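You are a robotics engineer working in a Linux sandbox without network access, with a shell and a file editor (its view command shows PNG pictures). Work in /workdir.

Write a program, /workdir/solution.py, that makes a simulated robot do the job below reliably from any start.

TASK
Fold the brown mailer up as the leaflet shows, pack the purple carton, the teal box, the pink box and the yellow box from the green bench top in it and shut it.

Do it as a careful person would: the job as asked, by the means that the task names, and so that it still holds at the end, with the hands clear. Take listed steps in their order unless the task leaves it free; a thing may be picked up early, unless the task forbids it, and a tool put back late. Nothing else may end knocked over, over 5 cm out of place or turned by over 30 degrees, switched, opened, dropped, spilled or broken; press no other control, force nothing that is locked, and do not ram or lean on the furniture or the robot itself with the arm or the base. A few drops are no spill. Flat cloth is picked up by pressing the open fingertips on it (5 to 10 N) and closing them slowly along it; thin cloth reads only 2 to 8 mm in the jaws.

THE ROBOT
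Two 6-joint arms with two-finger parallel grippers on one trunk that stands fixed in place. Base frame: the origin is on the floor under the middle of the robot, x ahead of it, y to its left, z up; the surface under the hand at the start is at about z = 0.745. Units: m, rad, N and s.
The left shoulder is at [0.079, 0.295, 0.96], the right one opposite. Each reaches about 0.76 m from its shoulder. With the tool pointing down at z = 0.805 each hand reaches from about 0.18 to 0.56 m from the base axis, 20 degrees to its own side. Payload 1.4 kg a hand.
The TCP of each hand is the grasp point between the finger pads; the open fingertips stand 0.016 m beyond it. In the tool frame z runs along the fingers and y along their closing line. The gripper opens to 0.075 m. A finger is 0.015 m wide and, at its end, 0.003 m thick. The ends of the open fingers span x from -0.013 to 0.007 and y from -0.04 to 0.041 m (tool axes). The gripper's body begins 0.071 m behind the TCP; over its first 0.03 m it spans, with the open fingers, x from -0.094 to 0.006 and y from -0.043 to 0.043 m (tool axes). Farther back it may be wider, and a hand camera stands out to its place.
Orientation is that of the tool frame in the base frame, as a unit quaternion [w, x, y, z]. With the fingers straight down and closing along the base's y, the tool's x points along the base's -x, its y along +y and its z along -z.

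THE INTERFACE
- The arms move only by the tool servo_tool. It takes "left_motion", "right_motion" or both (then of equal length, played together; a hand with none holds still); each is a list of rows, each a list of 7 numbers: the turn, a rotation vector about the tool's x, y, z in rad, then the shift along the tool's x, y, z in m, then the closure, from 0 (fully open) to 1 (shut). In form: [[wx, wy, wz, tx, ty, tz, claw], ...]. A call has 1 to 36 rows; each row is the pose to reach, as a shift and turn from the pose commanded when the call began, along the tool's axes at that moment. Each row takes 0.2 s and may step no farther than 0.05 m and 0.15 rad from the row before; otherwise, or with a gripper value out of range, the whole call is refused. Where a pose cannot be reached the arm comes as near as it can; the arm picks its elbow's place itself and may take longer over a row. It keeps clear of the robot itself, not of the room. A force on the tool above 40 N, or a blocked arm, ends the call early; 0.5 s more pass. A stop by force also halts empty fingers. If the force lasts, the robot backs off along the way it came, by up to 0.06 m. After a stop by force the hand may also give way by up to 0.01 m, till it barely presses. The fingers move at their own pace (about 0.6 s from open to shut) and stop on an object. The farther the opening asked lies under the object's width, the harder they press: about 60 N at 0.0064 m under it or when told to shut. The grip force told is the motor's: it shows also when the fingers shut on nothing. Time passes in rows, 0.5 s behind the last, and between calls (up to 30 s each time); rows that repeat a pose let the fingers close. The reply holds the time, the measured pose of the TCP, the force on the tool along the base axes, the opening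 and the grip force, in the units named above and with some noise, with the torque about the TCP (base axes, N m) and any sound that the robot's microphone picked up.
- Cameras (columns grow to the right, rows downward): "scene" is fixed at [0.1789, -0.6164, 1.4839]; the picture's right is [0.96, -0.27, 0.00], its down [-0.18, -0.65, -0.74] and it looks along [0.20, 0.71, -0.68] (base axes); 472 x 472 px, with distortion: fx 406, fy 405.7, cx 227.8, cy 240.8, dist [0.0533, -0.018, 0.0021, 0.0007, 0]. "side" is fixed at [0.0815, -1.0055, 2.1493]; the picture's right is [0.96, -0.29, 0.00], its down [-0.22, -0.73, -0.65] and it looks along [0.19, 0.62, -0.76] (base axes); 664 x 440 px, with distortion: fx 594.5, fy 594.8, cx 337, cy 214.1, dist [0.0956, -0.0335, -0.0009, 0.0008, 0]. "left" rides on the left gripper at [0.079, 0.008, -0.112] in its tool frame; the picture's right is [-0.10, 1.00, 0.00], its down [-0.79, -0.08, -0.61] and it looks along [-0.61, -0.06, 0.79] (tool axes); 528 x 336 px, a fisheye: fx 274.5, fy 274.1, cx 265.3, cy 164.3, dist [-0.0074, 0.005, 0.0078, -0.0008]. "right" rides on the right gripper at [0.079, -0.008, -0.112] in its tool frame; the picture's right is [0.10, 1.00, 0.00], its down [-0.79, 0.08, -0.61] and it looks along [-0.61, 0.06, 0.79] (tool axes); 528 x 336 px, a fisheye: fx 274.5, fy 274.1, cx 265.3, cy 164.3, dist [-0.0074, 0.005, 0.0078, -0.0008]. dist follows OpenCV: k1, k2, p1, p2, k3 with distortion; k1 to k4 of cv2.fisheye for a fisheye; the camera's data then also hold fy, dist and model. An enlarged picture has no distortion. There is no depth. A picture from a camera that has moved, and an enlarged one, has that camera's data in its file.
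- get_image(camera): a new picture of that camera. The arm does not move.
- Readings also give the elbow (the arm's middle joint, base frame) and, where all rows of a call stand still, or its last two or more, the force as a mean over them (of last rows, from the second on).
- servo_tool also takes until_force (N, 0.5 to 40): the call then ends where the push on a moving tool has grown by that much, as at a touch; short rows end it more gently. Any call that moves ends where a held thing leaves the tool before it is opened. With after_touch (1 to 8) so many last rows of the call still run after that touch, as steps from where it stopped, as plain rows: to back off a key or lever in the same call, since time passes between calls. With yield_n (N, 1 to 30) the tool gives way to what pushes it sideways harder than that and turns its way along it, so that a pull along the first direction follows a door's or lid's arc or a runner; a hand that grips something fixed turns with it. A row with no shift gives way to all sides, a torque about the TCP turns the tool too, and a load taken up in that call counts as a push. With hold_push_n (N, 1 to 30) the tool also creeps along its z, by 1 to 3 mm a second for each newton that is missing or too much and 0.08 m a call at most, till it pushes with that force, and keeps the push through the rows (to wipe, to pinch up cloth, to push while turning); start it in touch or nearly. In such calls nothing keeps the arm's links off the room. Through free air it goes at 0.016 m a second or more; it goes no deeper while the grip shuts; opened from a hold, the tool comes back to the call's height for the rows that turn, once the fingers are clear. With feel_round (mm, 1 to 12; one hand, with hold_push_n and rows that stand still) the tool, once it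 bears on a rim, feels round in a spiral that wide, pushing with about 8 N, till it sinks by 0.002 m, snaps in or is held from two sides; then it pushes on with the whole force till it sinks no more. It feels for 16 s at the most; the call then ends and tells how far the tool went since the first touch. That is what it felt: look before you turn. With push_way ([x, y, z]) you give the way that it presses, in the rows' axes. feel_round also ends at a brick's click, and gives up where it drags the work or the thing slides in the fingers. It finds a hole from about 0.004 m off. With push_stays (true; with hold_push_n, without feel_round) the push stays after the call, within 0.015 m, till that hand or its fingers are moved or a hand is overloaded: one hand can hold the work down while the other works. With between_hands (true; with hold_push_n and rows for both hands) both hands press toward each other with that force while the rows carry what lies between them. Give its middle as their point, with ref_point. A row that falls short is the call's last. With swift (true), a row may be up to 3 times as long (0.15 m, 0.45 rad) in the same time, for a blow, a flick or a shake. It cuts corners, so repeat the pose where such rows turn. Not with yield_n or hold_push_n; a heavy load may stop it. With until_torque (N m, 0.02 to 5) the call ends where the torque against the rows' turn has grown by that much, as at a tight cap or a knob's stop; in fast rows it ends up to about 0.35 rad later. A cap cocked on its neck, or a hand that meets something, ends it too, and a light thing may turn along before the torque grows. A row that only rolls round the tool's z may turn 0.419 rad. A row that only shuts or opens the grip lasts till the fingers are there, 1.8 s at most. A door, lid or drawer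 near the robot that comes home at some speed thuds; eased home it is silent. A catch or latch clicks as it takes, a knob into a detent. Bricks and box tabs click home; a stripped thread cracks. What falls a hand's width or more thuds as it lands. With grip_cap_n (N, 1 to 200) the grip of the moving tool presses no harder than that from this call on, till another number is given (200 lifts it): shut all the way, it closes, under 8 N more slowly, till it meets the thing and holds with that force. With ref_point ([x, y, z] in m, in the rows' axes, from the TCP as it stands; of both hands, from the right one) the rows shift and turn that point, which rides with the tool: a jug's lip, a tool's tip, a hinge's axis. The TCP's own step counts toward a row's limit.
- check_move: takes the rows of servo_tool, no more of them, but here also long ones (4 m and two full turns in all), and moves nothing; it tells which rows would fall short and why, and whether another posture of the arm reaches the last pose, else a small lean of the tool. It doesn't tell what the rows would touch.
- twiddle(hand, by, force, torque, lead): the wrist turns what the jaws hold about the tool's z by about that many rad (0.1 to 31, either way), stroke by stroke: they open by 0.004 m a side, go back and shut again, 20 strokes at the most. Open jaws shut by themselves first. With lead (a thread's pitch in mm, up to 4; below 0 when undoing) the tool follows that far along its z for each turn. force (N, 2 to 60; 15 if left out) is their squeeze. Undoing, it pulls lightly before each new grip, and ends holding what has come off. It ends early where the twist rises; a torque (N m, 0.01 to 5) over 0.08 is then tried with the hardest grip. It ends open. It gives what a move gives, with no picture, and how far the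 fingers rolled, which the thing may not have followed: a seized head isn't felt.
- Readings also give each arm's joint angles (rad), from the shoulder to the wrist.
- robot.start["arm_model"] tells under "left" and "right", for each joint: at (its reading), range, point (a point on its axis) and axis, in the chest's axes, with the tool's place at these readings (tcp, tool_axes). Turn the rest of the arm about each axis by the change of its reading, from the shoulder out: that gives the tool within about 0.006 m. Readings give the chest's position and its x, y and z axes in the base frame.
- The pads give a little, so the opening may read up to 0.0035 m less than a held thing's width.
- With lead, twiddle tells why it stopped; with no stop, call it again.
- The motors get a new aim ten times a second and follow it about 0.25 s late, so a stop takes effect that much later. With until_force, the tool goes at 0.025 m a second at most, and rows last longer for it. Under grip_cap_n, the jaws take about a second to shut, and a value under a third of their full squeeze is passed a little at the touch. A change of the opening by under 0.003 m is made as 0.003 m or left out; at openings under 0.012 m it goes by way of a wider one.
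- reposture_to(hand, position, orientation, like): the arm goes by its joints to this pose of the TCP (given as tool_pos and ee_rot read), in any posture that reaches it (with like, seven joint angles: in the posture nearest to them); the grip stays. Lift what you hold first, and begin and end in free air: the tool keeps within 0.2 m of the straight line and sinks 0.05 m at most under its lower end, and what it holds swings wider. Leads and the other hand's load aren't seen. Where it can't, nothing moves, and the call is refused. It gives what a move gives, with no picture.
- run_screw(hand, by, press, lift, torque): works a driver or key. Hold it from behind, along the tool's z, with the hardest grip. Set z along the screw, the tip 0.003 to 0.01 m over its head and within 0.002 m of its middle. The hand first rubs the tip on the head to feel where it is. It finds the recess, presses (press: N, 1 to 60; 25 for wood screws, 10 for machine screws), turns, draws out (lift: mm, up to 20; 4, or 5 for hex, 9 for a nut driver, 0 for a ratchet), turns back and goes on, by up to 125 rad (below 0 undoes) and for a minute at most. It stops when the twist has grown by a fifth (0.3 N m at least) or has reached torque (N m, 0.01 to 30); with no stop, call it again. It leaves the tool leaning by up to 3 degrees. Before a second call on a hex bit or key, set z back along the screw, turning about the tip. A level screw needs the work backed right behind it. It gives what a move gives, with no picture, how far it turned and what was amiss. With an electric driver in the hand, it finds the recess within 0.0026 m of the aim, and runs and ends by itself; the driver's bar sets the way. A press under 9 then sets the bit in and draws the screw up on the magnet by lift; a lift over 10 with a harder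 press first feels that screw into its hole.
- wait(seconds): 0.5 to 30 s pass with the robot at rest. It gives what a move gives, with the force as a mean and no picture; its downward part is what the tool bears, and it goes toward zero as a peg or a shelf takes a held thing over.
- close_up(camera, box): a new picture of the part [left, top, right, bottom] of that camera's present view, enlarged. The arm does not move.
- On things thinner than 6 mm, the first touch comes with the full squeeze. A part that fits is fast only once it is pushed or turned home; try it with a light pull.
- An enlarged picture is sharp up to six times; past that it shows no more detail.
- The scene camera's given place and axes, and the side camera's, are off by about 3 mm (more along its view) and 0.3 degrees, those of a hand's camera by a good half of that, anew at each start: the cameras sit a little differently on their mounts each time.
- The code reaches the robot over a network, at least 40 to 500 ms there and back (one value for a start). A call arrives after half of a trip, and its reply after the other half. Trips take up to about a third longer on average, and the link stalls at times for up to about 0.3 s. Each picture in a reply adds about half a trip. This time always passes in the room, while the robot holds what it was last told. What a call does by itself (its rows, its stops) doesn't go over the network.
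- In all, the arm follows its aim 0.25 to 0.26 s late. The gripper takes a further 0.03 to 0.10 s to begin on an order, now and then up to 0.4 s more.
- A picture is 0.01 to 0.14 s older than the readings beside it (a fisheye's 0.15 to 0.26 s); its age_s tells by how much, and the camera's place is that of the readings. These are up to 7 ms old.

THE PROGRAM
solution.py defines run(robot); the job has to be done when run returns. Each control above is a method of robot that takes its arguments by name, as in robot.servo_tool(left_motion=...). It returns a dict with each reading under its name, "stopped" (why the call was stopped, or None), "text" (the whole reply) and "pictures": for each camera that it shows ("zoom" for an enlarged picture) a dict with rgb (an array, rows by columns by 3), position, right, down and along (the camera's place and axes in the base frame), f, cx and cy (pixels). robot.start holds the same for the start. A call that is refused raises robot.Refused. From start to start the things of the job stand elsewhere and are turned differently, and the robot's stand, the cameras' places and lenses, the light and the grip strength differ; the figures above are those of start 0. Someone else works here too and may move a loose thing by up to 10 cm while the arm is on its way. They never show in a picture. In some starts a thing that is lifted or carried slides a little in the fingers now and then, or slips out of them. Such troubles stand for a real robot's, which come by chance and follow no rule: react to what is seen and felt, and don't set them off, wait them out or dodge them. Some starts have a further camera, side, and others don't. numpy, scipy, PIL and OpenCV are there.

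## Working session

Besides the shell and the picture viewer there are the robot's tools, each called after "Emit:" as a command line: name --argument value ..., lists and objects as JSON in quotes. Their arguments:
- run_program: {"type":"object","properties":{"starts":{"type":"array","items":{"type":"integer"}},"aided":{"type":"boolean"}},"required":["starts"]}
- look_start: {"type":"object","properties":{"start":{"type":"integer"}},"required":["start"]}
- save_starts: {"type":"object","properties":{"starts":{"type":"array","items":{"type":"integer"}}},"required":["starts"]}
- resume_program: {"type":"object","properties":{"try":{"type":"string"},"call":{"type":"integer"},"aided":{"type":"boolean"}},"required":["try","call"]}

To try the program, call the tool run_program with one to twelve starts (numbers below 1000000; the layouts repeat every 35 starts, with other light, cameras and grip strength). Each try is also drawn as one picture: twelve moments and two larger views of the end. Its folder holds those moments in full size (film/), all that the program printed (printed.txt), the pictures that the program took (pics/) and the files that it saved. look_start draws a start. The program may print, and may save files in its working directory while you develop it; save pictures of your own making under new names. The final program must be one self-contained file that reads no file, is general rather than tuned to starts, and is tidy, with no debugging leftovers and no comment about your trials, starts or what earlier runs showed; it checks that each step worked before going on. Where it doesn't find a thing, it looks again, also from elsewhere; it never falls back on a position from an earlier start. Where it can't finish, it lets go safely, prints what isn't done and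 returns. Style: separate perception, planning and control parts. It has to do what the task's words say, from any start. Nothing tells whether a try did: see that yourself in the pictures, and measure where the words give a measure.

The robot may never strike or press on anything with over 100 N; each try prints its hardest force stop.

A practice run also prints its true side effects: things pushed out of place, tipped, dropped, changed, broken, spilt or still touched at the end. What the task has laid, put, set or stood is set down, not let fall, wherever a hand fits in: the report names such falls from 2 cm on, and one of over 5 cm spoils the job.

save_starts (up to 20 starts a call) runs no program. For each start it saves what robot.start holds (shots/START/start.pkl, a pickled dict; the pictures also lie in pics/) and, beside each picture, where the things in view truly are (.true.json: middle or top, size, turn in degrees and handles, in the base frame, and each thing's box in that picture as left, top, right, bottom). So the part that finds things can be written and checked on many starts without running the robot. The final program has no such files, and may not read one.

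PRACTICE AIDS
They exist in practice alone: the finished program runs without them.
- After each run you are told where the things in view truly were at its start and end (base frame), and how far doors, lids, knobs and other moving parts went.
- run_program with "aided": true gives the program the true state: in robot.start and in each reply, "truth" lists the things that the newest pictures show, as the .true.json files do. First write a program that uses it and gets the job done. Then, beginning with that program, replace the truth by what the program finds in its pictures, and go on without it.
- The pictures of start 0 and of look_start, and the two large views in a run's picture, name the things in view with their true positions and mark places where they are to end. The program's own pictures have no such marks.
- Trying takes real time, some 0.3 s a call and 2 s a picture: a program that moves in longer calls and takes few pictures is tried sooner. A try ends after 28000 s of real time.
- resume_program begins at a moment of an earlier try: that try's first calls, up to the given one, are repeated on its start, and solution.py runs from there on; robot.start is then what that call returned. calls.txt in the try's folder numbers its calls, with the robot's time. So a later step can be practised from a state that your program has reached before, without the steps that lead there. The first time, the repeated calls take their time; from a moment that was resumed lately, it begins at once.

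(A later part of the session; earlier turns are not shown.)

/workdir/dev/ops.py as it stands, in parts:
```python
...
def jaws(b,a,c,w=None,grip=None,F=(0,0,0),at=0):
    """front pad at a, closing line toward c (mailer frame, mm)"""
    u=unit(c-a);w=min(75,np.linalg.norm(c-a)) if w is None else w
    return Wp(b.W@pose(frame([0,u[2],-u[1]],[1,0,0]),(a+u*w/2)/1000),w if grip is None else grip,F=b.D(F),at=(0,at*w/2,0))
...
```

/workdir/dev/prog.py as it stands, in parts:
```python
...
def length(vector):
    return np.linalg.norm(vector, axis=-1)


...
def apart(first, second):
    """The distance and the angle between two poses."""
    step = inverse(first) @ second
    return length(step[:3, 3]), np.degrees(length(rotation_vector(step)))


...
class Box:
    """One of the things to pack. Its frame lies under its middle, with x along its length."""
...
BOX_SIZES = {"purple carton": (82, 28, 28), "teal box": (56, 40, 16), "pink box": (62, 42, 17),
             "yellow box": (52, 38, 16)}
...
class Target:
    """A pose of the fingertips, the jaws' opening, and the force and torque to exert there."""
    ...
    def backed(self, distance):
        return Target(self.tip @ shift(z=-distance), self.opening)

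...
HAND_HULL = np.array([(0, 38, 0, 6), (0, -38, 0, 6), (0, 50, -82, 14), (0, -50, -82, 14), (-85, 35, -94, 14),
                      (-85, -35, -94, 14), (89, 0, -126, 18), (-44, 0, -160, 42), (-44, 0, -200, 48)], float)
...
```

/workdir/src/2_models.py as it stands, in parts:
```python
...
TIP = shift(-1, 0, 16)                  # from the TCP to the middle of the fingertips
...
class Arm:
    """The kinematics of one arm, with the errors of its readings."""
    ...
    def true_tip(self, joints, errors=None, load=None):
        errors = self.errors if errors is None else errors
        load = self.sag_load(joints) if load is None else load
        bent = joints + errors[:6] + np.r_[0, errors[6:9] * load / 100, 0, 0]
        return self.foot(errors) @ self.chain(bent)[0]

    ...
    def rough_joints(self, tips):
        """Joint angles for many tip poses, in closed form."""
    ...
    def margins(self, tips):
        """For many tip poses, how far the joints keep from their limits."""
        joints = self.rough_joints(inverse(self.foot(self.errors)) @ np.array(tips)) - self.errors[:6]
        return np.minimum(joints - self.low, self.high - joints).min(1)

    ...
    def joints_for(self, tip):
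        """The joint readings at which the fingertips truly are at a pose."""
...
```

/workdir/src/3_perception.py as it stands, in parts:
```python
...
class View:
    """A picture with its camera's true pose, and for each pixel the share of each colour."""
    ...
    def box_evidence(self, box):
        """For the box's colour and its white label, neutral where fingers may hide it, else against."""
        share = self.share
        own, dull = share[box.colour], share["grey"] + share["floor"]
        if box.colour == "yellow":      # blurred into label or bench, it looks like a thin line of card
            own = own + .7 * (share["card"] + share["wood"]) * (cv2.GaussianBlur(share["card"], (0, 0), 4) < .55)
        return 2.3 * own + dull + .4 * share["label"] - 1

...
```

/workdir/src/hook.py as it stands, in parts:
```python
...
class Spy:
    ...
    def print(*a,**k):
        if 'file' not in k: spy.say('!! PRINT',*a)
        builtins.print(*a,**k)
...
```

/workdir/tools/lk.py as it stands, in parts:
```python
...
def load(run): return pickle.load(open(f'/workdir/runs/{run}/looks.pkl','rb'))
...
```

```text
truly, at the start (base frame, m): brown mailer middle [0.394, 0.023, 0.747], turned -117.0 degrees; purple carton middle [0.568, -0.24, 0.759], turned -8.0 degrees; brown mailer inside top [0.398, 0.021, 0.748], turned -117.0 degrees; teal box middle [0.413, -0.21, 0.753], turned 132.0 degrees; pink box middle [0.443, 0.436, 0.753], turned -49.0 degrees; yellow box middle [0.601, 0.157, 0.753], turned -162.0 degrees; brown mailer front wall middle [0.311, 0.065, 0.747], turned to 0.0 degrees (shut 90.0, open 0.0); brown mailer left front ear middle [0.367, 0.173, 0.747], turned to -0.0 degrees (shut 90.0, open 0.0); brown mailer left outer wall middle [0.454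, 0.141, 0.747], turned to -0.0 degrees (shut 90.0, open 0.0); brown mailer left wall top middle [0.471, 0.175, 0.747], turned to -0.0 degrees (shut 90.0, open 0.0); brown mailer right front ear middle [0.258, -0.044, 0.747], turned to -0.0 degrees (shut 90.0, open 0.0); brown mailer left inner wall middle [0.487, 0.208, 0.747], turned to -0.0 degrees (shut 90.0, open 0.0); brown mailer right outer wall middle [0.334, -0.095, 0.746], turned to -0.0 degrees (shut 90.0, open 0.0); brown mailer back wall middle [0.477, -0.019, 0.747], turned to 0.0 degrees (shut 90.0, open 0.0); brown mailer left back ear middle [0.531, 0.09, 0.747], turned to 0.0 degrees (shut 90.0, open 0.0); brown mailer right wall top middle [0.317, -0.129, 0.746], turned to 0.0 degrees (shut 90.0, open 0.0)
truly, at the end (base frame, m): brown mailer middle [0.412, 0.01, 0.746], turned -89.0 degrees; purple carton middle [0.454, 0.012, 0.762], turned 180.0 degrees; brown mailer inside top [0.416, 0.01, 0.748], turned -89.0 degrees; teal box middle [0.391, 0.011, 0.756], turned 91.0 degrees; pink box middle [0.4, 0.054, 0.756], turned -89.0 degrees; yellow box middle [0.399, -0.031, 0.756], turned -93.0 degrees; brown mailer right wall top middle [0.414, -0.085, 0.815], turned to 77.5 degrees (shut 90.0, open 0.0); brown mailer left wall top middle [0.41, 0.105, 0.815], turned to 85.7 degrees (shut 90.0, open 0.0); brown mailer right front ear middle [0.381, -0.086, 0.78], turned to 89.5 degrees (shut 90.0, open 0.0); brown mailer left front ear middle [0.377, 0.105, 0.78], turned to 89.5 degrees (shut 90.0, open 0.0); brown mailer right outer wall middle [0.414, -0.088, 0.781], turned to 89.7 degrees (shut 90.0, open 0.0); brown mailer right lid wing middle [0.415, -0.071, 0.787], turned to 103.1 degrees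 (shut 90.0, open 0.0); brown mailer right inner wall middle [0.414, -0.081, 0.782], turned to 101.8 degrees (shut 90.0, open 0.0); brown mailer left outer wall middle [0.41, 0.109, 0.781], turned to 89.6 degrees (shut 90.0, open 0.0); brown mailer left inner wall middle [0.41, 0.101, 0.782], turned to 93.7 degrees (shut 90.0, open 0.0); brown mailer left lid wing middle [0.411, 0.091, 0.788], turned to 103.2 degrees (shut 90.0, open 0.0)
truly, parts that move: brown mailer front wall turns from 90 (shut) to 0 (open) degrees: 0 at the start, 0 to 140 on the way, 89.2 at the end; brown mailer left front ear turns from 90 (shut) to 0 (open) degrees: -0 at the start, -10.4 to 161.2 on the way, 89.5 at the end; brown mailer left outer wall turns from 90 (shut) to 0 (open) degrees: -0 at the start, -0 to 90.4 on the way, 89.6 at the end; brown mailer left wall top turns from 90 (shut) to 0 (open) degrees: -0 at the start, -0 to 98.5 on the way, 85.7 at the end; brown mailer right front ear turns from 90 (shut) to 0 (open) degrees: -0 at the start, -10.4 to 159.2 on the way, 89.5 at the end; brown mailer left inner wall turns from 90 (shut) to 0 (open) degrees: -0 at the start, -0.1 to 107.8 on the way, 93.7 at the end; brown mailer right outer wall turns from 90 (shut) to 0 (open) degrees: -0 at the start, -0 to 91.2 on the way, 89.7 at the end; brown mailer back wall turns from 90 (shut) to 0 (open) degrees: 0 at the start, -0.5 to 137.9 on the way, 91.1 at the end

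start 39: the program ran to its end; ended at 998 s after 563 calls; force stops 0; side effects: none; picture: runs/085_start39/film.png
truly, at the start (base frame, m): brown mailer middle [0.328, 0.029, 0.746], turned -97.0 degrees; purple carton middle [0.278, -0.267, 0.759], turned -94.0 degrees; brown mailer inside top [0.332, 0.029, 0.748], turned -97.0 degrees; teal box middle [0.532, -0.239, 0.753], turned -103.0 degrees; pink box middle [0.327, 0.354, 0.753], turned 64.0 degrees; yellow box middle [0.242, 0.301, 0.753], turned 96.0 degrees; brown mailer left wall top middle [0.348, 0.198, 0.746], turned to 0.0 degrees (shut 90.0, open 0.0); brown mailer left inner wall middle [0.352, 0.235, 0.746], turned to 0.0 degrees (shut 90.0, open 0.0); brown mailer left outer wall middle [0.343, 0.161, 0.746], turned to -0.0 degrees (shut 90.0, open 0.0); brown mailer left front ear middle [0.251, 0.16, 0.746], turned to -0.0 degrees (shut 90.0, open 0.0); brown mailer left back ear middle [0.433, 0.139, 0.746], turned to 0.0 degrees (shut 90.0, open 0.0); brown mailer right front ear middle [0.223, -0.08, 0.746], turned to -0.0 degrees (shut 90.0, open 0.0); brown mailer right outer wall middle [0.312, -0.102, 0.746], turned to -0.0 degrees (shut 90.0, open 0.0); brown mailer right wall top middle [0.308, -0.139, 0.746], turned to 0.0 degrees (shut 90.0, open 0.0); brown mailer front wall middle [0.236, 0.04, 0.746], turned to 0.0 degrees (shut 90.0, open 0.0); brown mailer right inner wall middle [0.304, -0.176, 0.746], turned to 0.0 degrees (shut 90.0, open 0.0)
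truly, at the end (base frame, m): brown mailer middle [0.413, 0.016, 0.746], turned -88.0 degrees; purple carton middle [0.454, 0.019, 0.762], turned 180.0 degrees; brown mailer inside top [0.417, 0.016, 0.748], turned -88.0 degrees; teal box middle [0.396, 0.013, 0.756], turned -88.0 degrees; pink box middle [0.396, 0.055, 0.756], turned 93.0 degrees; yellow box middle [0.396, -0.03, 0.756], turned 89.0 degrees; brown mailer left wall top middle [0.41, 0.111, 0.815], turned to 82.7 degrees (shut 90.0, open 0.0); brown mailer right wall top middle [0.415, -0.08, 0.815], turned to 77.4 degrees (shut 90.0, open 0.0); brown mailer right front ear middle [0.382, -0.08, 0.78], turned to 89.5 degrees (shut 90.0, open 0.0); brown mailer left front ear middle [0.377, 0.11, 0.78], turned to 89.5 degrees (shut 90.0, open 0.0); brown mailer left outer wall middle [0.41, 0.114, 0.781], turned to 89.6 degrees (shut 90.0, open 0.0); brown mailer right outer wall middle [0.415, -0.083, 0.781], turned to 89.7 degrees (shut 90.0, open 0.0); brown mailer left lid wing middle [0.411, 0.097, 0.788], turned to 103.2 degrees (shut 90.0, open 0.0); brown mailer left inner wall middle [0.41, 0.107, 0.782], turned to 96.6 degrees (shut 90.0, open 0.0); brown mailer right inner wall middle [0.415, -0.076, 0.783], turned to 101.9 degrees (shut 90.0, open 0.0); brown mailer right lid wing middle [0.416, -0.066, 0.787], turned to 103.1 degrees (shut 90.0, open 0.0)
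truly, parts that move: brown mailer left wall top turns from 90 (shut) to 0 (open) degrees: 0 at the start, 0 to 98.9 on the way, 82.7 at the end; brown mailer left inner wall turns from 90 (shut) to 0 (open) degrees: 0 at the start, -0.1 to 110.1 on the way, 96.6 at the end; brown mailer left outer wall turns from 90 (shut) to 0 (open) degrees: -0 at the start, -0 to 90.3 on the way, 89.6 at the end; brown mailer left front ear turns from 90 (shut) to 0 (open) degrees: -0 at the start, -7.5 to 167 on the way, 89.5 at the end; brown mailer left back ear turns from 90 (shut) to 0 (open) degrees: 0 at the start, -3.2 to 147.3 on the way, 89.5 at the end; brown mailer right front ear turns from 90 (shut) to 0 (open) degrees: -0 at the start, -7.5 to 161.9 on the way, 89.5 at the end; brown mailer right outer wall turns from 90 (shut) to 0 (open) degrees: -0 at the start, -0 to 91.4 on the way, 89.7 at the end; brown mailer right wall top turns from 90 (shut) to 0 (open) degrees: 0 at the start, 0 to 81.1 on the way, 77.4 at the end

start 43: the program ran to its end; ended at 399 s after 229 calls; force stops 0; side effects: post box front is still touched; picture: runs/085_start43/film.png
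truly, at the start (base frame, m): brown mailer middle [0.378, 0.107, 0.746], turned -95.0 degrees; purple carton middle [0.391, -0.239, 0.759], turned 12.0 degrees; brown mailer inside top [0.382, 0.106, 0.748], turned -95.0 degrees; teal box middle [0.631, -0.171, 0.753], turned -150.0 degrees; pink box middle [0.364, 0.4, 0.753], turned 170.0 degrees; yellow box middle [0.619, 0.284, 0.753], turned 113.0 degrees; brown mailer right front ear middle [0.276, -0.006, 0.746], turned to -0.0 degrees (shut 90.0, open 0.0); brown mailer right wall top middle [0.363, -0.062, 0.746], turned to 0.0 degrees (shut 90.0, open 0.0); brown mailer right outer wall middle [0.366, -0.025, 0.746], turned to -0.0 degrees (shut 90.0, open 0.0); brown mailer right inner wall middle [0.36, -0.099, 0.746], turned to 0.0 degrees (shut 90.0, open 0.0); brown mailer front wall middle [0.286, 0.115, 0.746], turned to 0.0 degrees (shut 90.0, open 0.0); brown mailer right back ear middle [0.459, -0.022, 0.746], turned to 0.0 degrees (shut 90.0, open 0.0); brown mailer left inner wall middle [0.396, 0.313, 0.746], turned to 0.0 degrees (shut 90.0, open 0.0); brown mailer back wall middle [0.471, 0.099, 0.746], turned to -0.0 degrees (shut 90.0, open 0.0); brown mailer left front ear middle [0.298, 0.236, 0.746], turned to -0.0 degrees (shut 90.0, open 0.0); brown mailer left wall top middle [0.393, 0.276, 0.746], turned to 0.0 degrees (shut 90.0, open 0.0)
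truly, at the end (base frame, m): brown mailer middle [0.416, 0.036, 0.841], turned -44.0 degrees; purple carton middle [0.303, 0.438, 0.759], turned 119.0 degrees; brown mailer inside top [0.419, 0.039, 0.842], turned -44.0 degrees; teal box middle [0.552, 0.438, 0.753], turned -76.0 degrees; pink box middle [0.396, 0.436, 0.753], turned 104.0 degrees; yellow box middle [0.473, 0.438, 0.753], turned 104.0 degrees; brown mailer front wall middle [0.387, -0.018, 0.887], turned to 73.2 degrees (shut 90.0, open 0.0); brown mailer right front ear middle [0.469, -0.097, 0.845], turned to -0.7 degrees (shut 90.0, open 0.0); brown mailer right outer wall middle [0.506, -0.051, 0.797], turned to 0.1 degrees (shut 90.0, open 0.0); brown mailer left inner wall middle [0.277, 0.171, 0.911], turned to -0.0 degrees (shut 90.0, open 0.0); brown mailer right wall top middle [0.531, -0.076, 0.785], turned to 0.2 degrees (shut 90.0, open 0.0); brown mailer left front ear middle [0.305, 0.062, 0.927], turned to -0.7 degrees (shut 90.0, open 0.0); brown mailer left wall top middle [0.302, 0.147, 0.898], turned to 0.2 degrees (shut 90.0, open 0.0); brown mailer left back ear middle [0.391, 0.184, 0.861], turned to 0.9 degrees (shut 90.0, open 0.0); brown mailer right inner wall middle [0.556, -0.1, 0.773], turned to 0.1 degrees (shut 90.0, open 0.0); brown mailer back wall middle [0.474, 0.106, 0.82], turned to 0.5 degrees (shut 90.0, open 0.0)
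truly, parts that move: brown mailer right front ear turns from 90 (shut) to 0 (open) degrees: -0 at the start, -13.7 to 0.1 on the way, -0.7 at the end; brown mailer right wall top turns from 90 (shut) to 0 (open) degrees: 0 at the start, 0 to 0.3 on the way, 0.2 at the end; brown mailer right outer wall turns from 90 (shut) to 0 (open) degrees: -0 at the start, -0 to 0.1 on the way, 0.1 at the end; brown mailer right inner wall turns from 90 (shut) to 0 (open) degrees: 0 at the start, 0 to 0.1 on the way, 0.1 at the end; brown mailer front wall turns from 90 (shut) to 0 (open) degrees: 0 at the start, 0 to 141.6 on the way, 73.2 at the end; brown mailer right back ear turns from 90 (shut) to 0 (open) degrees: 0 at the start, 0 to 0.1 on the way, 0.1 at the end; brown mailer left inner wall turns from 90 (shut) to 0 (open) degrees: 0 at the start, 0 to 0 on the way, -0 at the end; brown mailer back wall turns from 90 (shut) to 0 (open) degrees: -0 at the start, -0.1 to 0.5 on the way, 0.5 at the end
 1254, in move
    orders = [self.hands[name].orders(steps[name], from_reading) for name in paths]
              ~~~~~~~~~~~~~~~~~~~~~~~^^^^^^^^^^^^^^^^^^^^^^^^^^^
  File "solution.py", line 1211, in orders
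    joints = self.arm.joints_for(target.tip)
  File "solution.py", line 268, in joints_for
    raise Failed("a pose is out of reach")
<run_path>.Failed: a pose is out of reach

During handling of the above exception, another exception occurred:

Traceback (most recent call last):
  File "solution.py", line 2338, in run
    try: step()
         ~~~~^^
  File "solution.py", line 1801, in raise_back_wall
    self.until(lambda: self.angles["back"] > 52, attempt, "the back wall does not stand", 3, unsure)
    ~~~~~~~~~~^^^^^^^^^^^^^^^^^^^^^^^^^^^^^^^^^^^^^^^^^^^^^^^^^^^^^^^^^^^^^^^^^^^^^^^^^^^^^^^^^^^^^^
  File "solution.py", line 1428, in until
    self.let_go()
    ~~~~~~~~~~~^^
  File "solution.py", line 1444, in let_go
    self.rig.move(**{name: [free, free, free.backed(60)]})
    ~~~~~~~~~~~~~^^^^^^^^^^^^^^^^^^^^^^^^^^^^^^^^^^^^^^^^^
  File "solution.py", line 2257, in move
    try: move0(frame,**k)
         ~~~~~^^^^^^^^^^^
  File "solution.py", line 1254, in move
    orders = [self.hands[name].orders(steps[name], from_reading) for name in paths]
              ~~~~~~~~~~~~~~~~~~~~~~~^^^^^^^^^^^^^^^^^^^^^^^^^^^
  File "solution.py", line 1211, in orders
    joints = self.arm.joints_for(target.tip)
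  File "solution.py", line 268, in joints_for
    raise Failed("a pose is out of reach")
<run_path>.Failed: a pose is out of reach

During handling of the above exception, another exception occurred:

Traceback (most recent call last):
  File "solution.py", line 2340, in run
    print(f'Stopped in {name}: {e}');save('failed');job.let_go();break
                                                    ~~~~~~~~~~^^
  File "solution.py", line 1444, in let_go
    self.rig.move(**{name: [free, free, free.backed(60)]})
    ~~~~~~~~~~~~~^^^^^^^^^^^^^^^^^^^^^^^^^^^^^^^^^^^^^^^^^
  File "solution.py", line 2257, in move
    try: move0(frame,**k)
         ~~~~~^^^^^^^^^^^
  File "solution.py", line 1254, in move
    orders = [self.hands[name].orders(steps[name], from_reading) for name in paths]
              ~~~~~~~~~~~~~~~~~~~~~~~^^^^^^^^^^^^^^^^^^^^^^^^^^^
  File "solution.py", line 1211, in orders
    joints = self.arm.joints_for(target.tip)
  File "solution.py", line 268, in joints_for
    raise Failed("a pose is out of reach")
<run_path>.Failed: a pose is out of reach

start 44: the program ran to its end; ended at 1213 s after 607 calls; force stops 1, the hardest at 40 N; side effects: none; picture: runs/085_start44/film.png
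truly, at the start (base frame, m): brown mailer middle [0.444, -0.113, 0.746], turned -103.0 degrees; purple carton middle [0.503, -0.398, 0.759], turned -50.0 degrees; brown mailer inside top [0.448, -0.114, 0.748], turned -103.0 degrees; teal box middle [0.624, -0.368, 0.753], turned -21.0 degrees; pink box middle [0.431, 0.31, 0.753], turned 16.0 degrees; yellow box middle [0.422, 0.194, 0.753], turned -173.0 degrees; brown mailer left front ear middle [0.382, 0.026, 0.746], turned to -0.0 degrees (shut 90.0, open 0.0); brown mailer right front ear middle [0.328, -0.211, 0.746], turned to -0.0 degrees (shut 90.0, open 0.0); brown mailer front wall middle [0.354, -0.092, 0.746], turned to 0.0 degrees (shut 90.0, open 0.0); brown mailer right outer wall middle [0.415, -0.242, 0.746], turned to -0.0 degrees (shut 90.0, open 0.0); brown mailer right wall top middle [0.406, -0.278, 0.746], turned to 0.0 degrees (shut 90.0, open 0.0); brown mailer right inner wall middle [0.398, -0.314, 0.746], turned to 0.0 degrees (shut 90.0, open 0.0); brown mailer left outer wall middle [0.474, 0.016, 0.746], turned to -0.0 degrees (shut 90.0, open 0.0); brown mailer left wall top middle [0.482, 0.053, 0.746], turned to 0.0 degrees (shut 90.0, open 0.0); brown mailer left inner wall middle [0.491, 0.088, 0.746], turned to 0.0 degrees (shut 90.0, open 0.0); brown mailer right back ear middle [0.507, -0.252, 0.746], turned to 0.0 degrees (shut 90.0, open 0.0)
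truly, at the end (base frame, m): brown mailer middle [0.401, -0.015, 0.746], turned -91.0 degrees; purple carton middle [0.444, -0.011, 0.762], turned 179.0 degrees; brown mailer inside top [0.405, -0.015, 0.748], turned -91.0 degrees; teal box middle [0.385, -0.013, 0.756], turned 87.0 degrees; pink box middle [0.393, 0.031, 0.756], turned -93.0 degrees; yellow box middle [0.387, -0.056, 0.756], turned -94.0 degrees; brown mailer right wall top middle [0.399, -0.11, 0.815], turned to 78.6 degrees (shut 90.0, open 0.0); brown mailer left wall top middle [0.403, 0.08, 0.815], turned to 86.3 degrees (shut 90.0, open 0.0); brown mailer right front ear middle [0.366, -0.109, 0.779], turned to 89.5 degrees (shut 90.0, open 0.0); brown mailer right outer wall middle [0.399, -0.113, 0.781], turned to 89.7 degrees (shut 90.0, open 0.0); brown mailer right lid wing middle [0.4, -0.096, 0.787], turned to 103.1 degrees (shut 90.0, open 0.0); brown mailer right inner wall middle [0.399, -0.106, 0.782], turned to 100.7 degrees (shut 90.0, open 0.0); brown mailer left front ear middle [0.37, 0.081, 0.779], turned to 89.5 degrees (shut 90.0, open 0.0); brown mailer left outer wall middle [0.403, 0.084, 0.781], turned to 89.6 degrees (shut 90.0, open 0.0); brown mailer right back ear middle [0.431, -0.111, 0.779], turned to 89.5 degrees (shut 90.0, open 0.0); brown mailer left inner wall middle [0.403, 0.077, 0.781], turned to 93.1 degrees (shut 90.0, open 0.0)
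truly, parts that move: brown mailer left front ear turns from 90 (shut) to 0 (open) degrees: -0 at the start, -6.2 to 154.7 on the way, 89.5 at the end; brown mailer right front ear turns from 90 (shut) to 0 (open) degrees: -0 at the start, -6.2 to 159.1 on the way, 89.5 at the end; brown mailer front wall turns from 90 (shut) to 0 (open) degrees: 0 at the start, -0.1 to 137.9 on the way, 89.3 at the end; brown mailer right outer wall turns from 90 (shut) to 0 (open) degrees: -0 at the start, -0 to 91.6 on the way, 89.7 at the end; brown mailer right wall top turns from 90 (shut) to 0 (open) degrees: 0 at the start, 0 to 81.5 on the way, 78.6 at the end; brown mailer right inner wall turns from 90 (shut) to 0 (open) degrees: 0 at the start, 0 to 105.6 on the way, 100.7 at the end; brown mailer left outer wall turns from 90 (shut) to 0 (open) degrees: -0 at the start, -0 to 90.4 on the way, 89.6 at the end; brown mailer left wall top turns from 90 (shut) to 0 (open) degrees: 0 at the start, 0 to 98.5 on the way, 86.3 at the end
Trying again: the teal box is not in the jaws.
Trying again: stopped in row 13 (left hand): the force on the tool passed its limit at 40 N (the readings are from after the stop); the commanded pose is now the measured one.
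```

```bash
cd /workdir; cat tools/lg.sh; for s in 41 43; do echo "--- $s"; grep -E '!!|== ' runs/085_start$s/log.txt | cut -c1-260 | head -30; done
```

```text
# lg.sh run from to [grep -v pattern]
awk -v a=$2 -v b=$3 '{n=substr($1,2)+0} n>=a&&n<=b' /workdir/runs/$1/log.txt | grep -v -E " (CAM|ARM) |${4:-zzzz}" | cut -c1-${W:-190}
--- 41
#0 0s == STEP find the mailer and the boxes | M(369 18 1 -101 0) pu(338 -304 14 17 0) te(466 -234 8 161 0) pi(258 324 8 22 0) ye(547 232 8 -75 0)
#76 91s == STEP clear the boxes out of the way | 
#123 185s !! left hand out of reach, approached as far as the arm can: row 3 (row 3: the arm would meet the robot's body; short by 0.004 m and 0.0 rad)
#126 188s !! left hand out of reach, approached as far as the arm can: row 1 (row 1: the arm would meet the robot's body; short by 0.004 m and 0.0 rad)
#129 191s !! left hand out of reach, approached as far as the arm can: row 1 (row 1: the arm would meet the robot's body; short by 0.004 m and 0.0 rad)
#132 193s !! left hand out of reach, approached as far as the arm can: row 1 (row 1: the arm would meet the robot's body; short by 0.003 m and 0.0 rad)
#134 195s !! failed touch_down an arm fell short
#134 195s !! PRINT Trying again: an arm fell short.
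#150 220s !! left hand out of reach, approached as far as the arm can: row 3 (row 3: the arm would meet the robot's body; short by 0.007 m and 0.0 rad)
#153 223s !! left hand out of reach, approached as far as the arm can: row 1 (row 1: the arm would meet the robot's body; short by 0.007 m and 0.017 rad)
#156 226s !! left hand out of reach, approached as far as the arm can: row 1 (row 1: the arm would meet the robot's body; short by 0.007 m and 0.017 rad)
#159 228s !! left hand out of reach, approached as far as the arm can: row 1 (row 1: the arm would meet the robot's body; short by 0.009 m and 0.017 rad)
#161 230s !! failed touch_down an arm fell short
#161 230s !! PRINT Trying again: an arm fell short.
#162 232s !! left hand out of reach, approached as far as the arm can: row 1 (row 1: the arm would meet the robot's body; short by 0.008 m and 0.0 rad)
#165 234s !! left hand out of reach, approached as far as the arm can: row 1 (row 1: the arm would meet the robot's body; short by 0.008 m and 0.0 rad)
#168 237s !! left hand out of reach, approached as far as the arm can: row 1 (row 1: the arm would meet the robot's body; short by 0.008 m and 0.0 rad)
#171 240s !! left hand out of reach, approached as far as the arm can: row 1 (row 1: the arm would meet the robot's body; short by 0.008 m and 0.0 rad)
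#173 242s !! failed let_go an arm fell short
#173 242s !! PRINT Stopped in clear the boxes out of the way: an arm fell short
--- 43
#0 0s == STEP find the mailer and the boxes | M(378 107 1 -95 0) pu(391 -239 14 12 0) te(631 -171 8 -150 0) pi(364 400 8 170 0) ye(619 284 8 113 0)
#74 93s == STEP clear the boxes out of the way | 
#149 248s == STEP raise the front wall | 
#215 370s == STEP raise the back wall | 
#224 391s !! failed release a pose is out of reach
#224 391s !! PRINT Trying again: a pose is out of reach.
#227 397s !! failed let_go a pose is out of reach
#227 397s !! PRINT Stopped in raise the back wall: a pose is out of reach
#229 399s !! failed let_go a pose is out of reach
#229 399s !! PRINT Traceback (most recent call last):
```

```bash
cd /workdir; W=170 sh tools/lg.sh 085_start41 113 150 '!! left'; echo; W=190 sh tools/lg.sh 085_start43 213 229; sed -n '/^    def raise_back_wall/,/^    # ---- The ears/p' src/6_job.py | head -40; sed -n '/^def front_hold/,/^def handle/p' src/4_planning.py; sed -n '/def joints_for/,/def /p;/def margins/,/def /p' src/2_models.py
```

```text
#113 164s leave_box r(5 -19 98)e(-4 2 1) | 
#114 167s park r(382 19 185)e(-1 1 -2) | 
#115 170s travel l(4 -17 97)e(2 -0 -1) | 
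#117 171s BOX purple True (370 16 0) d(-4.3 0.8 -0.5) 
#118 174s transfer l(-1 -1 14)e(1 0 -0) | 
#120 175s JAWS purple False seen (1 1 180) true (4 -1 0) 
#121 179s transfer l(-1 -1 14)e(1 1 -1)w27.0 | 
#122 184s transfer l(-397 -168 37)e(-1 2 0)w27.0 | pu(278 439 40 122 0)
#134 195s !! failed touch_down an arm fell short
#134 195s !! PRINT Trying again: an arm fell short.
#135 197s let_go l(-397 -169 14)e(0 -0 0) | pu(277 438 14 122 0)
#136 198s let_go l(-397 -169 14)e(0 -0 0) r(383 22 185)e(-1 0 -0) | 
#137 200s let_go l(-388 -178 73)e(-10 9 5)r(2 3 -0) | 
#138 201s let_go l(-279 -141 185)e(-2 5 -2) | 
#139 202s let_go r(382 19 185)e(-1 0 1) | 
#140 205s travel l(-381 -179 94)e(1 1 -1) | 
#142 207s BOX purple True (298 438 29) d(0.9 0.1 -0.5) 
#143 209s transfer l(-394 -170 11)e(1 -2 -2) | 
#144 210s transfer l(-394 -170 11)e(-0 2 1) | 
#145 212s transfer l(-394 -170 11)e(-0 -4 -1) | 
#147 213s JAWS purple False seen (-1 -2 -180) true (-1 -0 0) 
#148 217s transfer l(-394 -170 11)e(1 -5 -2)w27.0 | pu(275 439 14 136 0)
#149 219s transfer l(-394 -171 36)e(-3 1 -3)w27.0 | pu(282 444 39 123 2)

#215 370s LOOK raise_front_wall d(1.7 0.4 -0.2) f=82/84 mis 0.002 0.2s 
#215 370s == STEP raise the back wall | 
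#216 374s turn_back_wall l(-257 131 185)e(-2 -1 -3) | 
#217 378s grasp r(45 -65 47)e(-2 -2 -1) | 
#218 379s grasp r(45 -65 47)e(0 4 2) | 
#219 380s grasp r(45 -65 47)e(0 2 0) | 
#220 382s shut r(45 -65 47)e(1 3 1)w2.7 | 
#221 383s turn_back_wall r(52 -66 50)e(2 2 -1)w2.7 | M(391 41 3 -43 0)
#222 385s turn_back_wall r(84 -49 136)e(10 10 4)w2.7 | f=73 M(419 36 97 -44 24)
#223 389s turn_back_wall l(-101 110 116)e(0 1 -0) | 
#224 391s shut l(-101 110 116)e(1 1 0)w1.9 | 
#224 391s !! failed release a pose is out of reach
#224 391s !! PRINT Trying again: a pose is out of reach.
#225 392s let_go l(-101 110 116)e(1 1 0)w1.9 r(84 -49 136)e(9 7 4)w2.7 | 
#226 394s let_go l(-153 137 129)e(5 11 -6) | 
#227 397s let_go l(-257 131 185)e(5 -4 3) | M(416 36 96 -44 24)
#227 397s !! failed let_go a pose is out of reach
#227 397s !! PRINT Stopped in raise the back wall: a pose is out of reach
#228 398s let_go l(-257 131 185)e(0 -1 2) r(84 -49 136)e(9 7 3)w2.7 | 
#229 399s let_go l(-257 131 185)e(0 -1 2) | 
#229 399s !! failed let_go a pose is out of reach
#229 399s !! PRINT Traceback (most recent call last):
    def raise_back_wall(self):
        unsure = {"front": (45, 110), "back": (-3, 100)}

        def attempt():
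            self.turn_back_wall()
            self.look(HANDS, unsure)

        self.until(lambda: self.angles["back"] > 52, attempt, "the back wall does not stand", 3, unsure)

    def turn_back_wall(self):
        """The right hand props the blank up, and the left takes the back wall and turns it over."""
        start, front = self.bench.for_back, self.angles["front"]
        self.rig.move(left=[resting("left")])
        self.grasp("right", front_hold(front), 40, (1, 5), 55)
        self.rig.move(start, right=[front_hold(front).shifted(z=3)], speed=80)
        self.rig.move(propped(start, 24), right=[front_hold(front - 5.5)], speed=100, spin=29, hold=1)
        try:
            self.rig.move(propped(start, 24), left=[back_hold(0, 20, -185, 95).opened(60), back_hold(0).opened(60)], hold=1)
            self.shut("left", (1, 8))
        except Failed:
            self.release("left", 60)
            self.rig.move(start, right=[front_hold(front)], speed=100, spin=29)
            self.place = start
            raise
        self.release("right", 40, 35)
        self.rig.move(left=[back_turn(start, angle) for angle in np.linspace(0, 138, 19)[1:]], speed=80, spin=29, hold=1)
        self.rig.wait(15)
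        self.place = on_bench(420, start[1, 3], -88)
        self.move(left=[back_hold(angle).pressing(-(1 + (angle - 85) / 27) * Z) for angle in (125, 110, 95, 85)],
                  spin=23, hold=1)
        self.release("left", 30, 60)
        self.angles["back"] = 68

    # ---- The ears and side walls -----------------------------------------------------
def front_hold(angle):
    return pinching("front", {"front": angle}, 45, -105, (0, 1), -1)


def propped(place, angle):
    """The blank tilted up on its right and far corners, so that a hand gets under its left."""
    return place @ turn_about((240, 53, 0), (-94, 162, 0), angle)


def back_hold(angle, slant=29, x=-118, y=108):
    return pinching("back", {"back": angle}, x, y, (cosd(slant), -sind(slant)), -1)


def back_turn(start, angle):
    """In the base frame: the back wall is turned up while the blank comes down and swings round."""
    x, y, yaw = bench_place(start)
    x, yaw, tilt = lookup(angle, [(0, x, yaw, 24), (30, x, -60, 12), (60, 410, -75, 0), (100, 420, -88, 0)])
    moment = 30 + 2 * angle
    target = back_hold(angle).moved(propped(on_bench(x, y, yaw), tilt))
    down = moment / 118 + np.interp(angle, (70, 130), (0, 2))
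    return Target(target.tip, 0, -down * Z, .6 * moment * on_bench(x, y, yaw)[:3, 0])


# ---- The ears and side walls (planned on the right side) -----------------------------

SIDE_GRIP, SIDE_LEAN = -14, 25      # so far to the front and so leaning, the hand's body misses the lid


def handle(angle):
    def margins(self, tips):
        """For many tip poses, how far the joints keep from their limits."""
        joints = self.rough_joints(inverse(self.foot(self.errors)) @ np.array(tips)) - self.errors[:6]
        return np.minimum(joints - self.low, self.high - joints).min(1)

    def halfway(self, first, second):
    def joints_for(self, tip):
        """The joint readings at which the fingertips truly are at a pose."""
        asked = tip
        for _ in range(3):
            joints = self.rough_joints(asked[None])[0]
            reached = self.true_tip(joints)
            asked = tip @ inverse(reached) @ asked
        joints = np.clip(self.rough_joints(asked[None])[0], self.low, self.high)
        if length((self.true_tip(joints) - tip)[:3, 3]) > 30:
            raise Failed("a pose is out of reach")
        return joints


CARD = 2.8


def mailer_panels():
```

```bash
cd /workdir; cat > /tmp/k.py <<'EOF'
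import sys; sys.path[:0]=['tools','dev']
from q import *
first,st=pickle.load(open('runs/085_start41/states.pkl','rb'));s=st[max(st)]
e,sent,(tip,op,F,M),rest=s['hands']['left'];print('err',e/Arm.ERROR_SIZES, e[:6]);print(tip);print(sent@TIP);print('joints',rest[1])
for name,T in (('true',tip),('read',sent@TIP)):
    c=T[:3,3]+HAND_HULL[:,:3]@T[:3,:3].T;b=np.maximum((c[:,[0,2,2]]-(180,890,800))*(1,1,-1),0);print(name,(length(b)-HAND_HULL[:,3]).round())
print(c.round())
first,st=pickle.load(open('runs/085_start43/states.pkl','rb'));s=st[max(st)]
e,sent,(tip,op,F,M),rest=s['hands']['right'];a=Arm('right',first);a.errors=e;print('43 err',e/Arm.ERROR_SIZES,e[:6],s['bench']);print(rest[1],rest[2]);print(a.low,a.high)
for b in (0,10,20,35,60):
    t=Target(tip).backed(b).tip;print(b,a.margins([t]),a.rough_joints(t[None])[0],end=' ')
    try: j=a.joints_for(t);print(j,apart(a.true_tip(j),t))
    except Failed: print('fail')
EOF
python3 /tmp/k.py; sed -n '/    def true_tip/,/    def margins/p' src/2_models.py
```

```text
err [-0.2173 -0.4288  0.459   1.0647 -0.8692 -0.6522  0.4091  0.0446  1.3928  1.7937 -0.0508 -1.3631  0.9113 -1.5262 -0.9827 -0.8192  0.2615 -0.9358  0.4231
 -1.3098  0.0321  0.6736 -0.5247  0.1071] [-0.0043 -0.0129  0.0138  0.0852 -0.0261 -0.0261]
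[[ -0.8481  -0.4952   0.1885 299.396 ]
 [ -0.4828   0.8688   0.1104 442.1754]
 [ -0.2184   0.0027  -0.9759 762.0255]
 [  0.       0.       0.       1.    ]]
[[ -0.801   -0.5534   0.2284 274.2555]
 [ -0.5232   0.8325   0.1821 456.2371]
 [ -0.2909   0.0264  -0.9564 769.6889]
 [  0.       0.       0.       1.    ]]
joints [-0.613  0.182  2.492  0.171  1.587 -0.033]
true [101. 137.  65. 115. 142. 177.   2.  90.  94.]
read [ 73. 113.  34.  89. 108. 146. -18.  61.  70.]
[[253. 488. 771.]
 [295. 425. 769.]
 [228. 483. 849.]
 [283. 400. 847.]
 [302. 513. 885.]
 [340. 454. 883.]
 [174. 387. 864.]
 [273. 450. 936.]
 [264. 443. 974.]]
43 err [ 0.5015 -0.2243  0.4528 -1.4589 -0.255   1.1933  0.6287  1.0756  1.1061 -1.652  -0.5846  0.4222 -1.5391 -0.6566  0.1326 -0.2512  1.4463 -0.4261 -0.9883
 -0.3853 -0.0038  0.4029 -0.7046  0.0634] [ 0.01   -0.0067  0.0136 -0.1167 -0.0076  0.0477] (np.float64(230.0), np.float64(730.0), np.float64(645.0))
[ 0.5297  0.8424  0.9816  1.5159  1.1975 -1.8984] [ 0.5378  0.819   1.0018  1.5107  1.2194 -1.8765]
[-2.5831 -1.5359  0.4    -1.5359  0.0349 -2.0595] [3.0194 2.0595 3.0543 1.5359 3.1067 2.0595]
0 [0.0261] [ 0.5664  0.6889  1.2155  1.3136  1.219  -1.8139] [ 0.5378  0.819   1.0018  1.5107  1.2194 -1.8765] (np.float64(0.010739994807374328), np.float64(0.004821693696322081))
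10 [-0.0179] [ 0.5585  0.6901  1.1764  1.3544  1.2197 -1.8223] [ 0.5302  0.8245  0.9551  1.5359  1.22   -1.8846] (np.float64(4.848436176746104), np.float64(1.072136054344627))
20 [-0.0641] [ 0.5506  0.6931  1.1343  1.3963  1.2203 -1.8307] [ 0.5225  0.8328  0.9035  1.5359  1.2207 -1.8928] (np.float64(16.789716251505645), np.float64(3.7079335704856256))
35 [-0.1389] [ 0.5388  0.7016  1.0645  1.4619  1.2213 -1.8433] fail
60 [-0.2904] [ 0.5192  0.7291  0.9249  1.5811  1.2231 -1.864 ] fail
    def true_tip(self, joints, errors=None, load=None):
        errors = self.errors if errors is None else errors
        load = self.sag_load(joints) if load is None else load
        bent = joints + errors[:6] + np.r_[0, errors[6:9] * load / 100, 0, 0]
        return self.foot(errors) @ self.chain(bent)[0]

    def calibrate(self, sightings):
        """Fits the errors to sightings: joint readings, their lag, and the tip's pose as its camera saw it."""
        loads = [self.sag_load(joints) for joints, _, _ in sightings]

        def misses(errors):
            rows = []
            for (joints, lag, seen), load in zip(sightings, loads):
                miss = inverse(seen) @ self.true_tip(joints - self.unread(lag, errors), errors, load) @ self.mount(errors)
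                rows.append(np.r_[miss[:3, 3], 200 * cv2.Rodrigues(miss[:3, :3])[0].ravel()])
            return np.array(rows)

        self.errors = least_squares(lambda errors: np.r_[misses(errors).ravel() * 2, errors / self.ERROR_SIZES],
                                    self.errors, x_scale=self.ERROR_SIZES, method="lm", xtol=1e-3).x
        return length(misses(self.errors))

    def rough_joints(self, tips):
        """Joint angles for many tip poses, in closed form."""
        axes, along = tips[:, :3, :3], tips[:, :3, 2]
        wrist = tips[:, :3, 3] + axes @ (-43, 0, -182.3) - self.shoulder
        swing = np.arctan2(wrist[:, 1], wrist[:, 0])
        outward = np.column_stack([np.cos(swing), np.sin(swing), 0 * swing])
        sideways = np.arcsin(np.clip((along * np.cross(Z, outward)).sum(1), -1, 1))
        pitch = np.arctan2(-along[:, 2], (along * outward).sum(1))
        pitch = np.where(pitch < -1.6, pitch + 2 * np.pi, pitch)
        out, up = length(wrist[:, :2]) - 20 - 74 * np.cos(pitch), wrist[:, 2] + 74 * np.sin(pitch)
        upper, lower, crank = 264.0, np.hypot(245, 60), np.arctan2(60, 245)
        bend = np.arccos(np.clip((out ** 2 + up ** 2 - upper ** 2 - lower ** 2) / (2 * upper * lower), -1, 1))
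        lift = np.arctan2(out, up) - np.arctan2(lower * np.sin(bend), upper + lower * np.cos(bend))
        unrolled = -np.sin(pitch)[:, None] * outward - np.cos(pitch)[:, None] * Z
        roll = np.arctan2((axes[:, :, 0] * np.cross(along, unrolled)).sum(1), (axes[:, :, 0] * unrolled).sum(1))
        return np.column_stack([self.side * swing, lift, bend + crank, pitch - lift - bend - crank + np.pi / 2,
                                np.pi / 2 - self.side * sideways, self.side * roll])

    def margins(self, tips):
```

```bash
cd /workdir; cat runs/08[1-5]*/log.txt | grep -o "[a-z]* hand out of reach.*" | sed 's/[0-9.]\+/N/g' | sort | uniq -c; sed -n '/    def chain/,/    def /p' src/2_models.py;  for s in 54 40 60 44 37; do echo "--- $s"; grep -E '!!|== STEP pack' runs/085_start$s/log.txt | grep -v "LOOK fold_ears" | cut -c1-170 | head -12; done
```

```text
      8 left hand out of reach, approached as far as the arm can: row N (row N: the arm can't take that pose from this posture; short by N m and N rad)
     15 left hand out of reach, approached as far as the arm can: row N (row N: the arm would meet the robot's body; short by N m and N rad)
      1 right hand out of reach, approached as far as the arm can: row N (row N: the arm would meet the robot's body; short by N m and N rad)
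    def chain(self, joints):
        """The tip's pose as it is read, and a point on each joint's axis and that axis."""
        moved, points, axes = np.eye(4), [], []
        for point, axis, angle in zip(self.points, self.axes, joints - self.home):
            points.append(carried(moved, point))
            axes.append(moved[:3, :3] @ axis)
            turn = rotation(axis * angle)
            moved = moved @ pose(turn, point - turn @ point)
        return moved @ self.home_tip, np.array(points), np.array(axes)

    def torques(self, joints, force, torque):
--- 54
#380 728s == STEP pack the boxes | 
#426 810s JAWS teal True seen (49 -6 161) true (3 2 -179) !! MOVED
#427 812s !! PRINT Trying again: the teal box is not in the jaws.
#462 874s BOX pink False   !! OFF
#475 898s BOX pink False   !! OFF
#488 923s BOX pink False   !! OFF
#501 948s BOX pink False   !! OFF
#515 974s BOX pink False   !! OFF
#528 999s BOX pink False   !! OFF
#535 1009s !! PRINT Trying again: the pink box could not be moved.
#583 1086s BOX yellow False   !! OFF
--- 40
#104 137s JAWS purple True seen (-47 -23 -3) true (-47 -25 179) !! MOVED
#105 139s !! PRINT Trying again: the purple carton is not in the jaws.
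#160 232s !! failed transfer a pose is out of reach
#160 232s !! PRINT Trying again: a pose is out of reach.
#417 742s == STEP pack the boxes | f=89
#587 1017s LOOK put_tuck_in d(0.7 0.1 0.1) lid=47/41 tuck=-14/-1 mis 0.024 0.2s !! OFF
--- 60
#81 91s JAWS pink True seen (84 -59 93) true (73 -49 -2) !! MOVED
#82 92s !! PRINT Trying again: the pink box is not in the jaws.
#112 142s !! stopped in row 2 (left hand): the force on the tool passed its limit at 40 N (the readings are from after the stop); the commanded pose is now the measured o
#114 143s !! failed leave_box stopped in row 2 (left hand): the force on the tool passed its limit at 40 N (the readings are from after the stop); the commanded pose is n
#114 143s !! PRINT Trying again: stopped in row 2 (left hand): the force on the tool passed its limit at 40 N (the readings are from after the stop); the commanded pose i
#437 769s == STEP pack the boxes | 
--- 44
#73 99s BOX teal True (624 -356 78) d(0.7 4.8 9.0) !! OFF
#126 216s JAWS teal True seen (-17 -77 0) true (-18 -72 -2) !! MOVED
#127 218s !! PRINT Trying again: the teal box is not in the jaws.
#181 323s !! stopped in row 13 (left hand): the force on the tool passed its limit at 40 N (the readings are from after the stop); the commanded pose is now the measured 
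#183 325s !! failed stroke stopped in row 13 (left hand): the force on the tool passed its limit at 40 N (the readings are from after the stop); the commanded pose is now
#183 325s !! PRINT Trying again: stopped in row 13 (left hand): the force on the tool passed its limit at 40 N (the readings are from after the stop); the commanded pose 
#413 846s == STEP pack the boxes | 
--- 37
#96 123s JAWS pink True seen (-65 9 -6) true (-63 8 -5) !! MOVED
#97 125s !! PRINT Trying again: the pink box is not in the jaws.
#423 782s == STEP pack the boxes | 
#602 1091s !! left hand out of reach, approached as far as the arm can: row 1 (row 1: the arm can't take that pose from this posture; short by 0.0 m and 0.052 rad)
```

```bash
cd /workdir; cat > /tmp/j.py <<'EOF'
import sys,glob; sys.path[:0]=['tools','dev']
from q import *
L=[l for l in pickle.load(open('runs/085_start54/looks.pkl','rb')) if l['kind'] in('jaws','box') and l['n'] in (426,462,475,583)]
rows=[]
for l in L:
    (p,place,tint),=l['views'][:1];p=dict(p,rgb=cv2.imdecode(p['png'],1));v=View(p,place,tint);b=Box(l['name'],BOX_SIZES[l['name']])
    print(l['n'],l['kind'],l['name'],tint,l['near'] if l['kind']=='box' else '')
    ev=v.box_evidence(b);sh=v.share[b.colour]
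    g=lambda x:cv2.resize(cv2.cvtColor(np.clip(x*255,0,255).astype(np.uint8),cv2.COLOR_GRAY2BGR),p['rgb'].shape[1::-1])
    rows.append(np.hstack([p['rgb'][...,::-1],g(sh),g(ev/2+.5)]))
cv2.imwrite('v/jaws.png',cv2.resize(np.vstack(rows),None,fx=.7,fy=.7))
EOF
python3 /tmp/j.py; sed -n 1,104p src/3_perception.py
```

```text
426 jaws teal box [-0.19 -0.15] 
462 box pink box [-0.19 -0.15] [411.2471 376.0744]
475 box pink box [-0.19 -0.15] [407.9403 373.1961]
583 box yellow box [-0.19 -0.15] [415. 365.]
# ======================================================================================
# Perception
# ======================================================================================

# Colours as log(red / green) and log(blue / green), less the bench top's values in that camera.
COLOURS = {"bench": (0, 0), "card": (.36, -.14), "grey": (.2, .1), "floor": (.31, .02), "wood": (.62, -.45),
           "purple": (.44, .6), "teal": (-.42, .12), "pink": (.52, .2), "yellow": (.33, -.75)}


def tint_of(rgb):
    logs = np.log(cv2.GaussianBlur(rgb.astype(np.float32), (0, 0), 0.8) + 5)
    return np.dstack([logs[..., 0] - logs[..., 1], logs[..., 2] - logs[..., 1]])


def bench_tint(rgb):
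    """A camera's tint of the bench: the one at which bench, card and grey all have their peaks."""
    tints, edges = tint_of(rgb).reshape(-1, 2), np.arange(-1, 1.01, .02)
    counts = np.histogram2d(*tints.T, bins=[edges, edges])[0].astype(np.float32)
    counts = np.log(cv2.GaussianBlur(counts, (0, 0), 1.2) + 3)
    score = sum(weight * np.roll(counts, -np.round(np.array(COLOURS[name]) / .02).astype(int), (0, 1))
                for name, weight in (("bench", 2), ("card", 1), ("grey", 1)))
    return edges[list(np.unravel_index(score.argmax(), score.shape))] + .01


def sample(image, pixels, outside=0.0):
    pixels = np.float32(np.clip(pixels, -9, 9999))
    flat = pixels.reshape(-1, 2)
    rows = np.pad(flat, ((0, -len(flat) % 512), (0, 0))).reshape(-1, 512, 2)
    values = cv2.remap(image, rows, None, cv2.INTER_LINEAR, borderValue=outside)
    return values.ravel()[:len(flat)].reshape(pixels.shape[:-1])


def camera_pose(picture):
    axes = np.column_stack([picture["right"], picture["down"], picture["along"]])
    return pose(Rotation.from_matrix(axes).as_matrix(), np.array(picture["position"]) * 1000)


class Lens:
    """How a camera maps points to pixels."""

    def __init__(self, picture):
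        self.height, self.width = picture["rgb"].shape[:2]
        self.focal = np.array([picture["f"], picture.get("fy", picture["f"])])
        self.centre = np.array([picture["cx"], picture["cy"]])
        self.fisheye = picture.get("model") == "fisheye"
        self.distortion = picture.get("dist")

    def project(self, points):
        """The pixels of points that are given in the camera's frame."""
        if self.fisheye:
            radius = length(points[..., :2])[..., None] + 1e-9
            angle = np.arctan2(radius, points[..., 2:])
            bent = angle * np.polyval([*self.distortion[::-1], 1], np.minimum(angle ** 2, 2))
            return points[..., :2] / radius * bent * self.focal + self.centre
        plane = points[..., :2] / np.maximum(points[..., 2:], 20)
        if self.distortion is not None:
            k1, k2, p1, p2, k3 = self.distortion
            square = np.minimum((plane ** 2).sum(-1, keepdims=True), 2)
            plane = (plane * (np.polyval([k3, k2, k1, 1], square) + 2 * plane @ [[p2], [p1]]) + square * [p2, p1])
        return plane * self.focal + self.centre


class View:
    """A picture with its camera's true pose, and for each pixel the share of each colour."""

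    def __init__(self, picture, place, tint):
        self.lens, self.place, self.rgb = Lens(picture), place, picture["rgb"]
        tints = tint_of(self.rgb) - np.float32(tint)
        on_bench_top = length(tints) < .09
        if on_bench_top.mean() > .05:
            tints -= np.median(tints[on_bench_top], axis=0)
        gaps = np.array([((tints - np.float32(colour)) ** 2).sum(2) for colour in COLOURS.values()])
        weights = np.exp((gaps.min(0) - gaps) / .008)
        self.share = dict(zip(COLOURS, weights / weights.sum(0)))
        self.warmth = tints[..., 0] - .4 * tints[..., 1]
        self.light = self.rgb.sum(2).astype(np.float32) + 15
        usual = np.average(self.light, weights=self.share["bench"] + 1e-3)
        self.share["label"] = (self.share["grey"] + self.share["floor"]) * np.clip(4 * self.light / usual - 4, 0, 1)

    def project(self, points, place=None):
        return self.lens.project(carried(inverse(self.place if place is None else place), points))

    def pixel_size(self, point):
        return length(point - self.place[:3, 3]) / self.lens.focal[0]

    def card_evidence(self):
        return 1.15 * self.share["card"] - 0.85 * self.share["bench"] - 0.15

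    def box_evidence(self, box):
        """For the box's colour and its white label, neutral where fingers may hide it, else against."""
        share = self.share
        own, dull = share[box.colour], share["grey"] + share["floor"]
        if box.colour == "yellow":      # blurred into label or bench, it looks like a thin line of card
            own = own + .7 * (share["card"] + share["wood"]) * (cv2.GaussianBlur(share["card"], (0, 0), 4) < .55)
        return 2.3 * own + dull + .4 * share["label"] - 1

    def dark_lines(self, pixel_size):
        """How much darker than the card around it each pixel is."""
        light, card, wide = self.light, self.share["card"], 4 / pixel_size
        around = cv2.GaussianBlur(card, (0, 0), wide)
        plain = cv2.GaussianBlur(light * card, (0, 0), wide) / (around + 1e-3) + 1
        darker = np.log(plain / cv2.GaussianBlur(light, (0, 0), 1.2 / pixel_size))
        return np.clip(darker, 0, .3) * np.clip(4 * around - 1.8, 0, 1)
```

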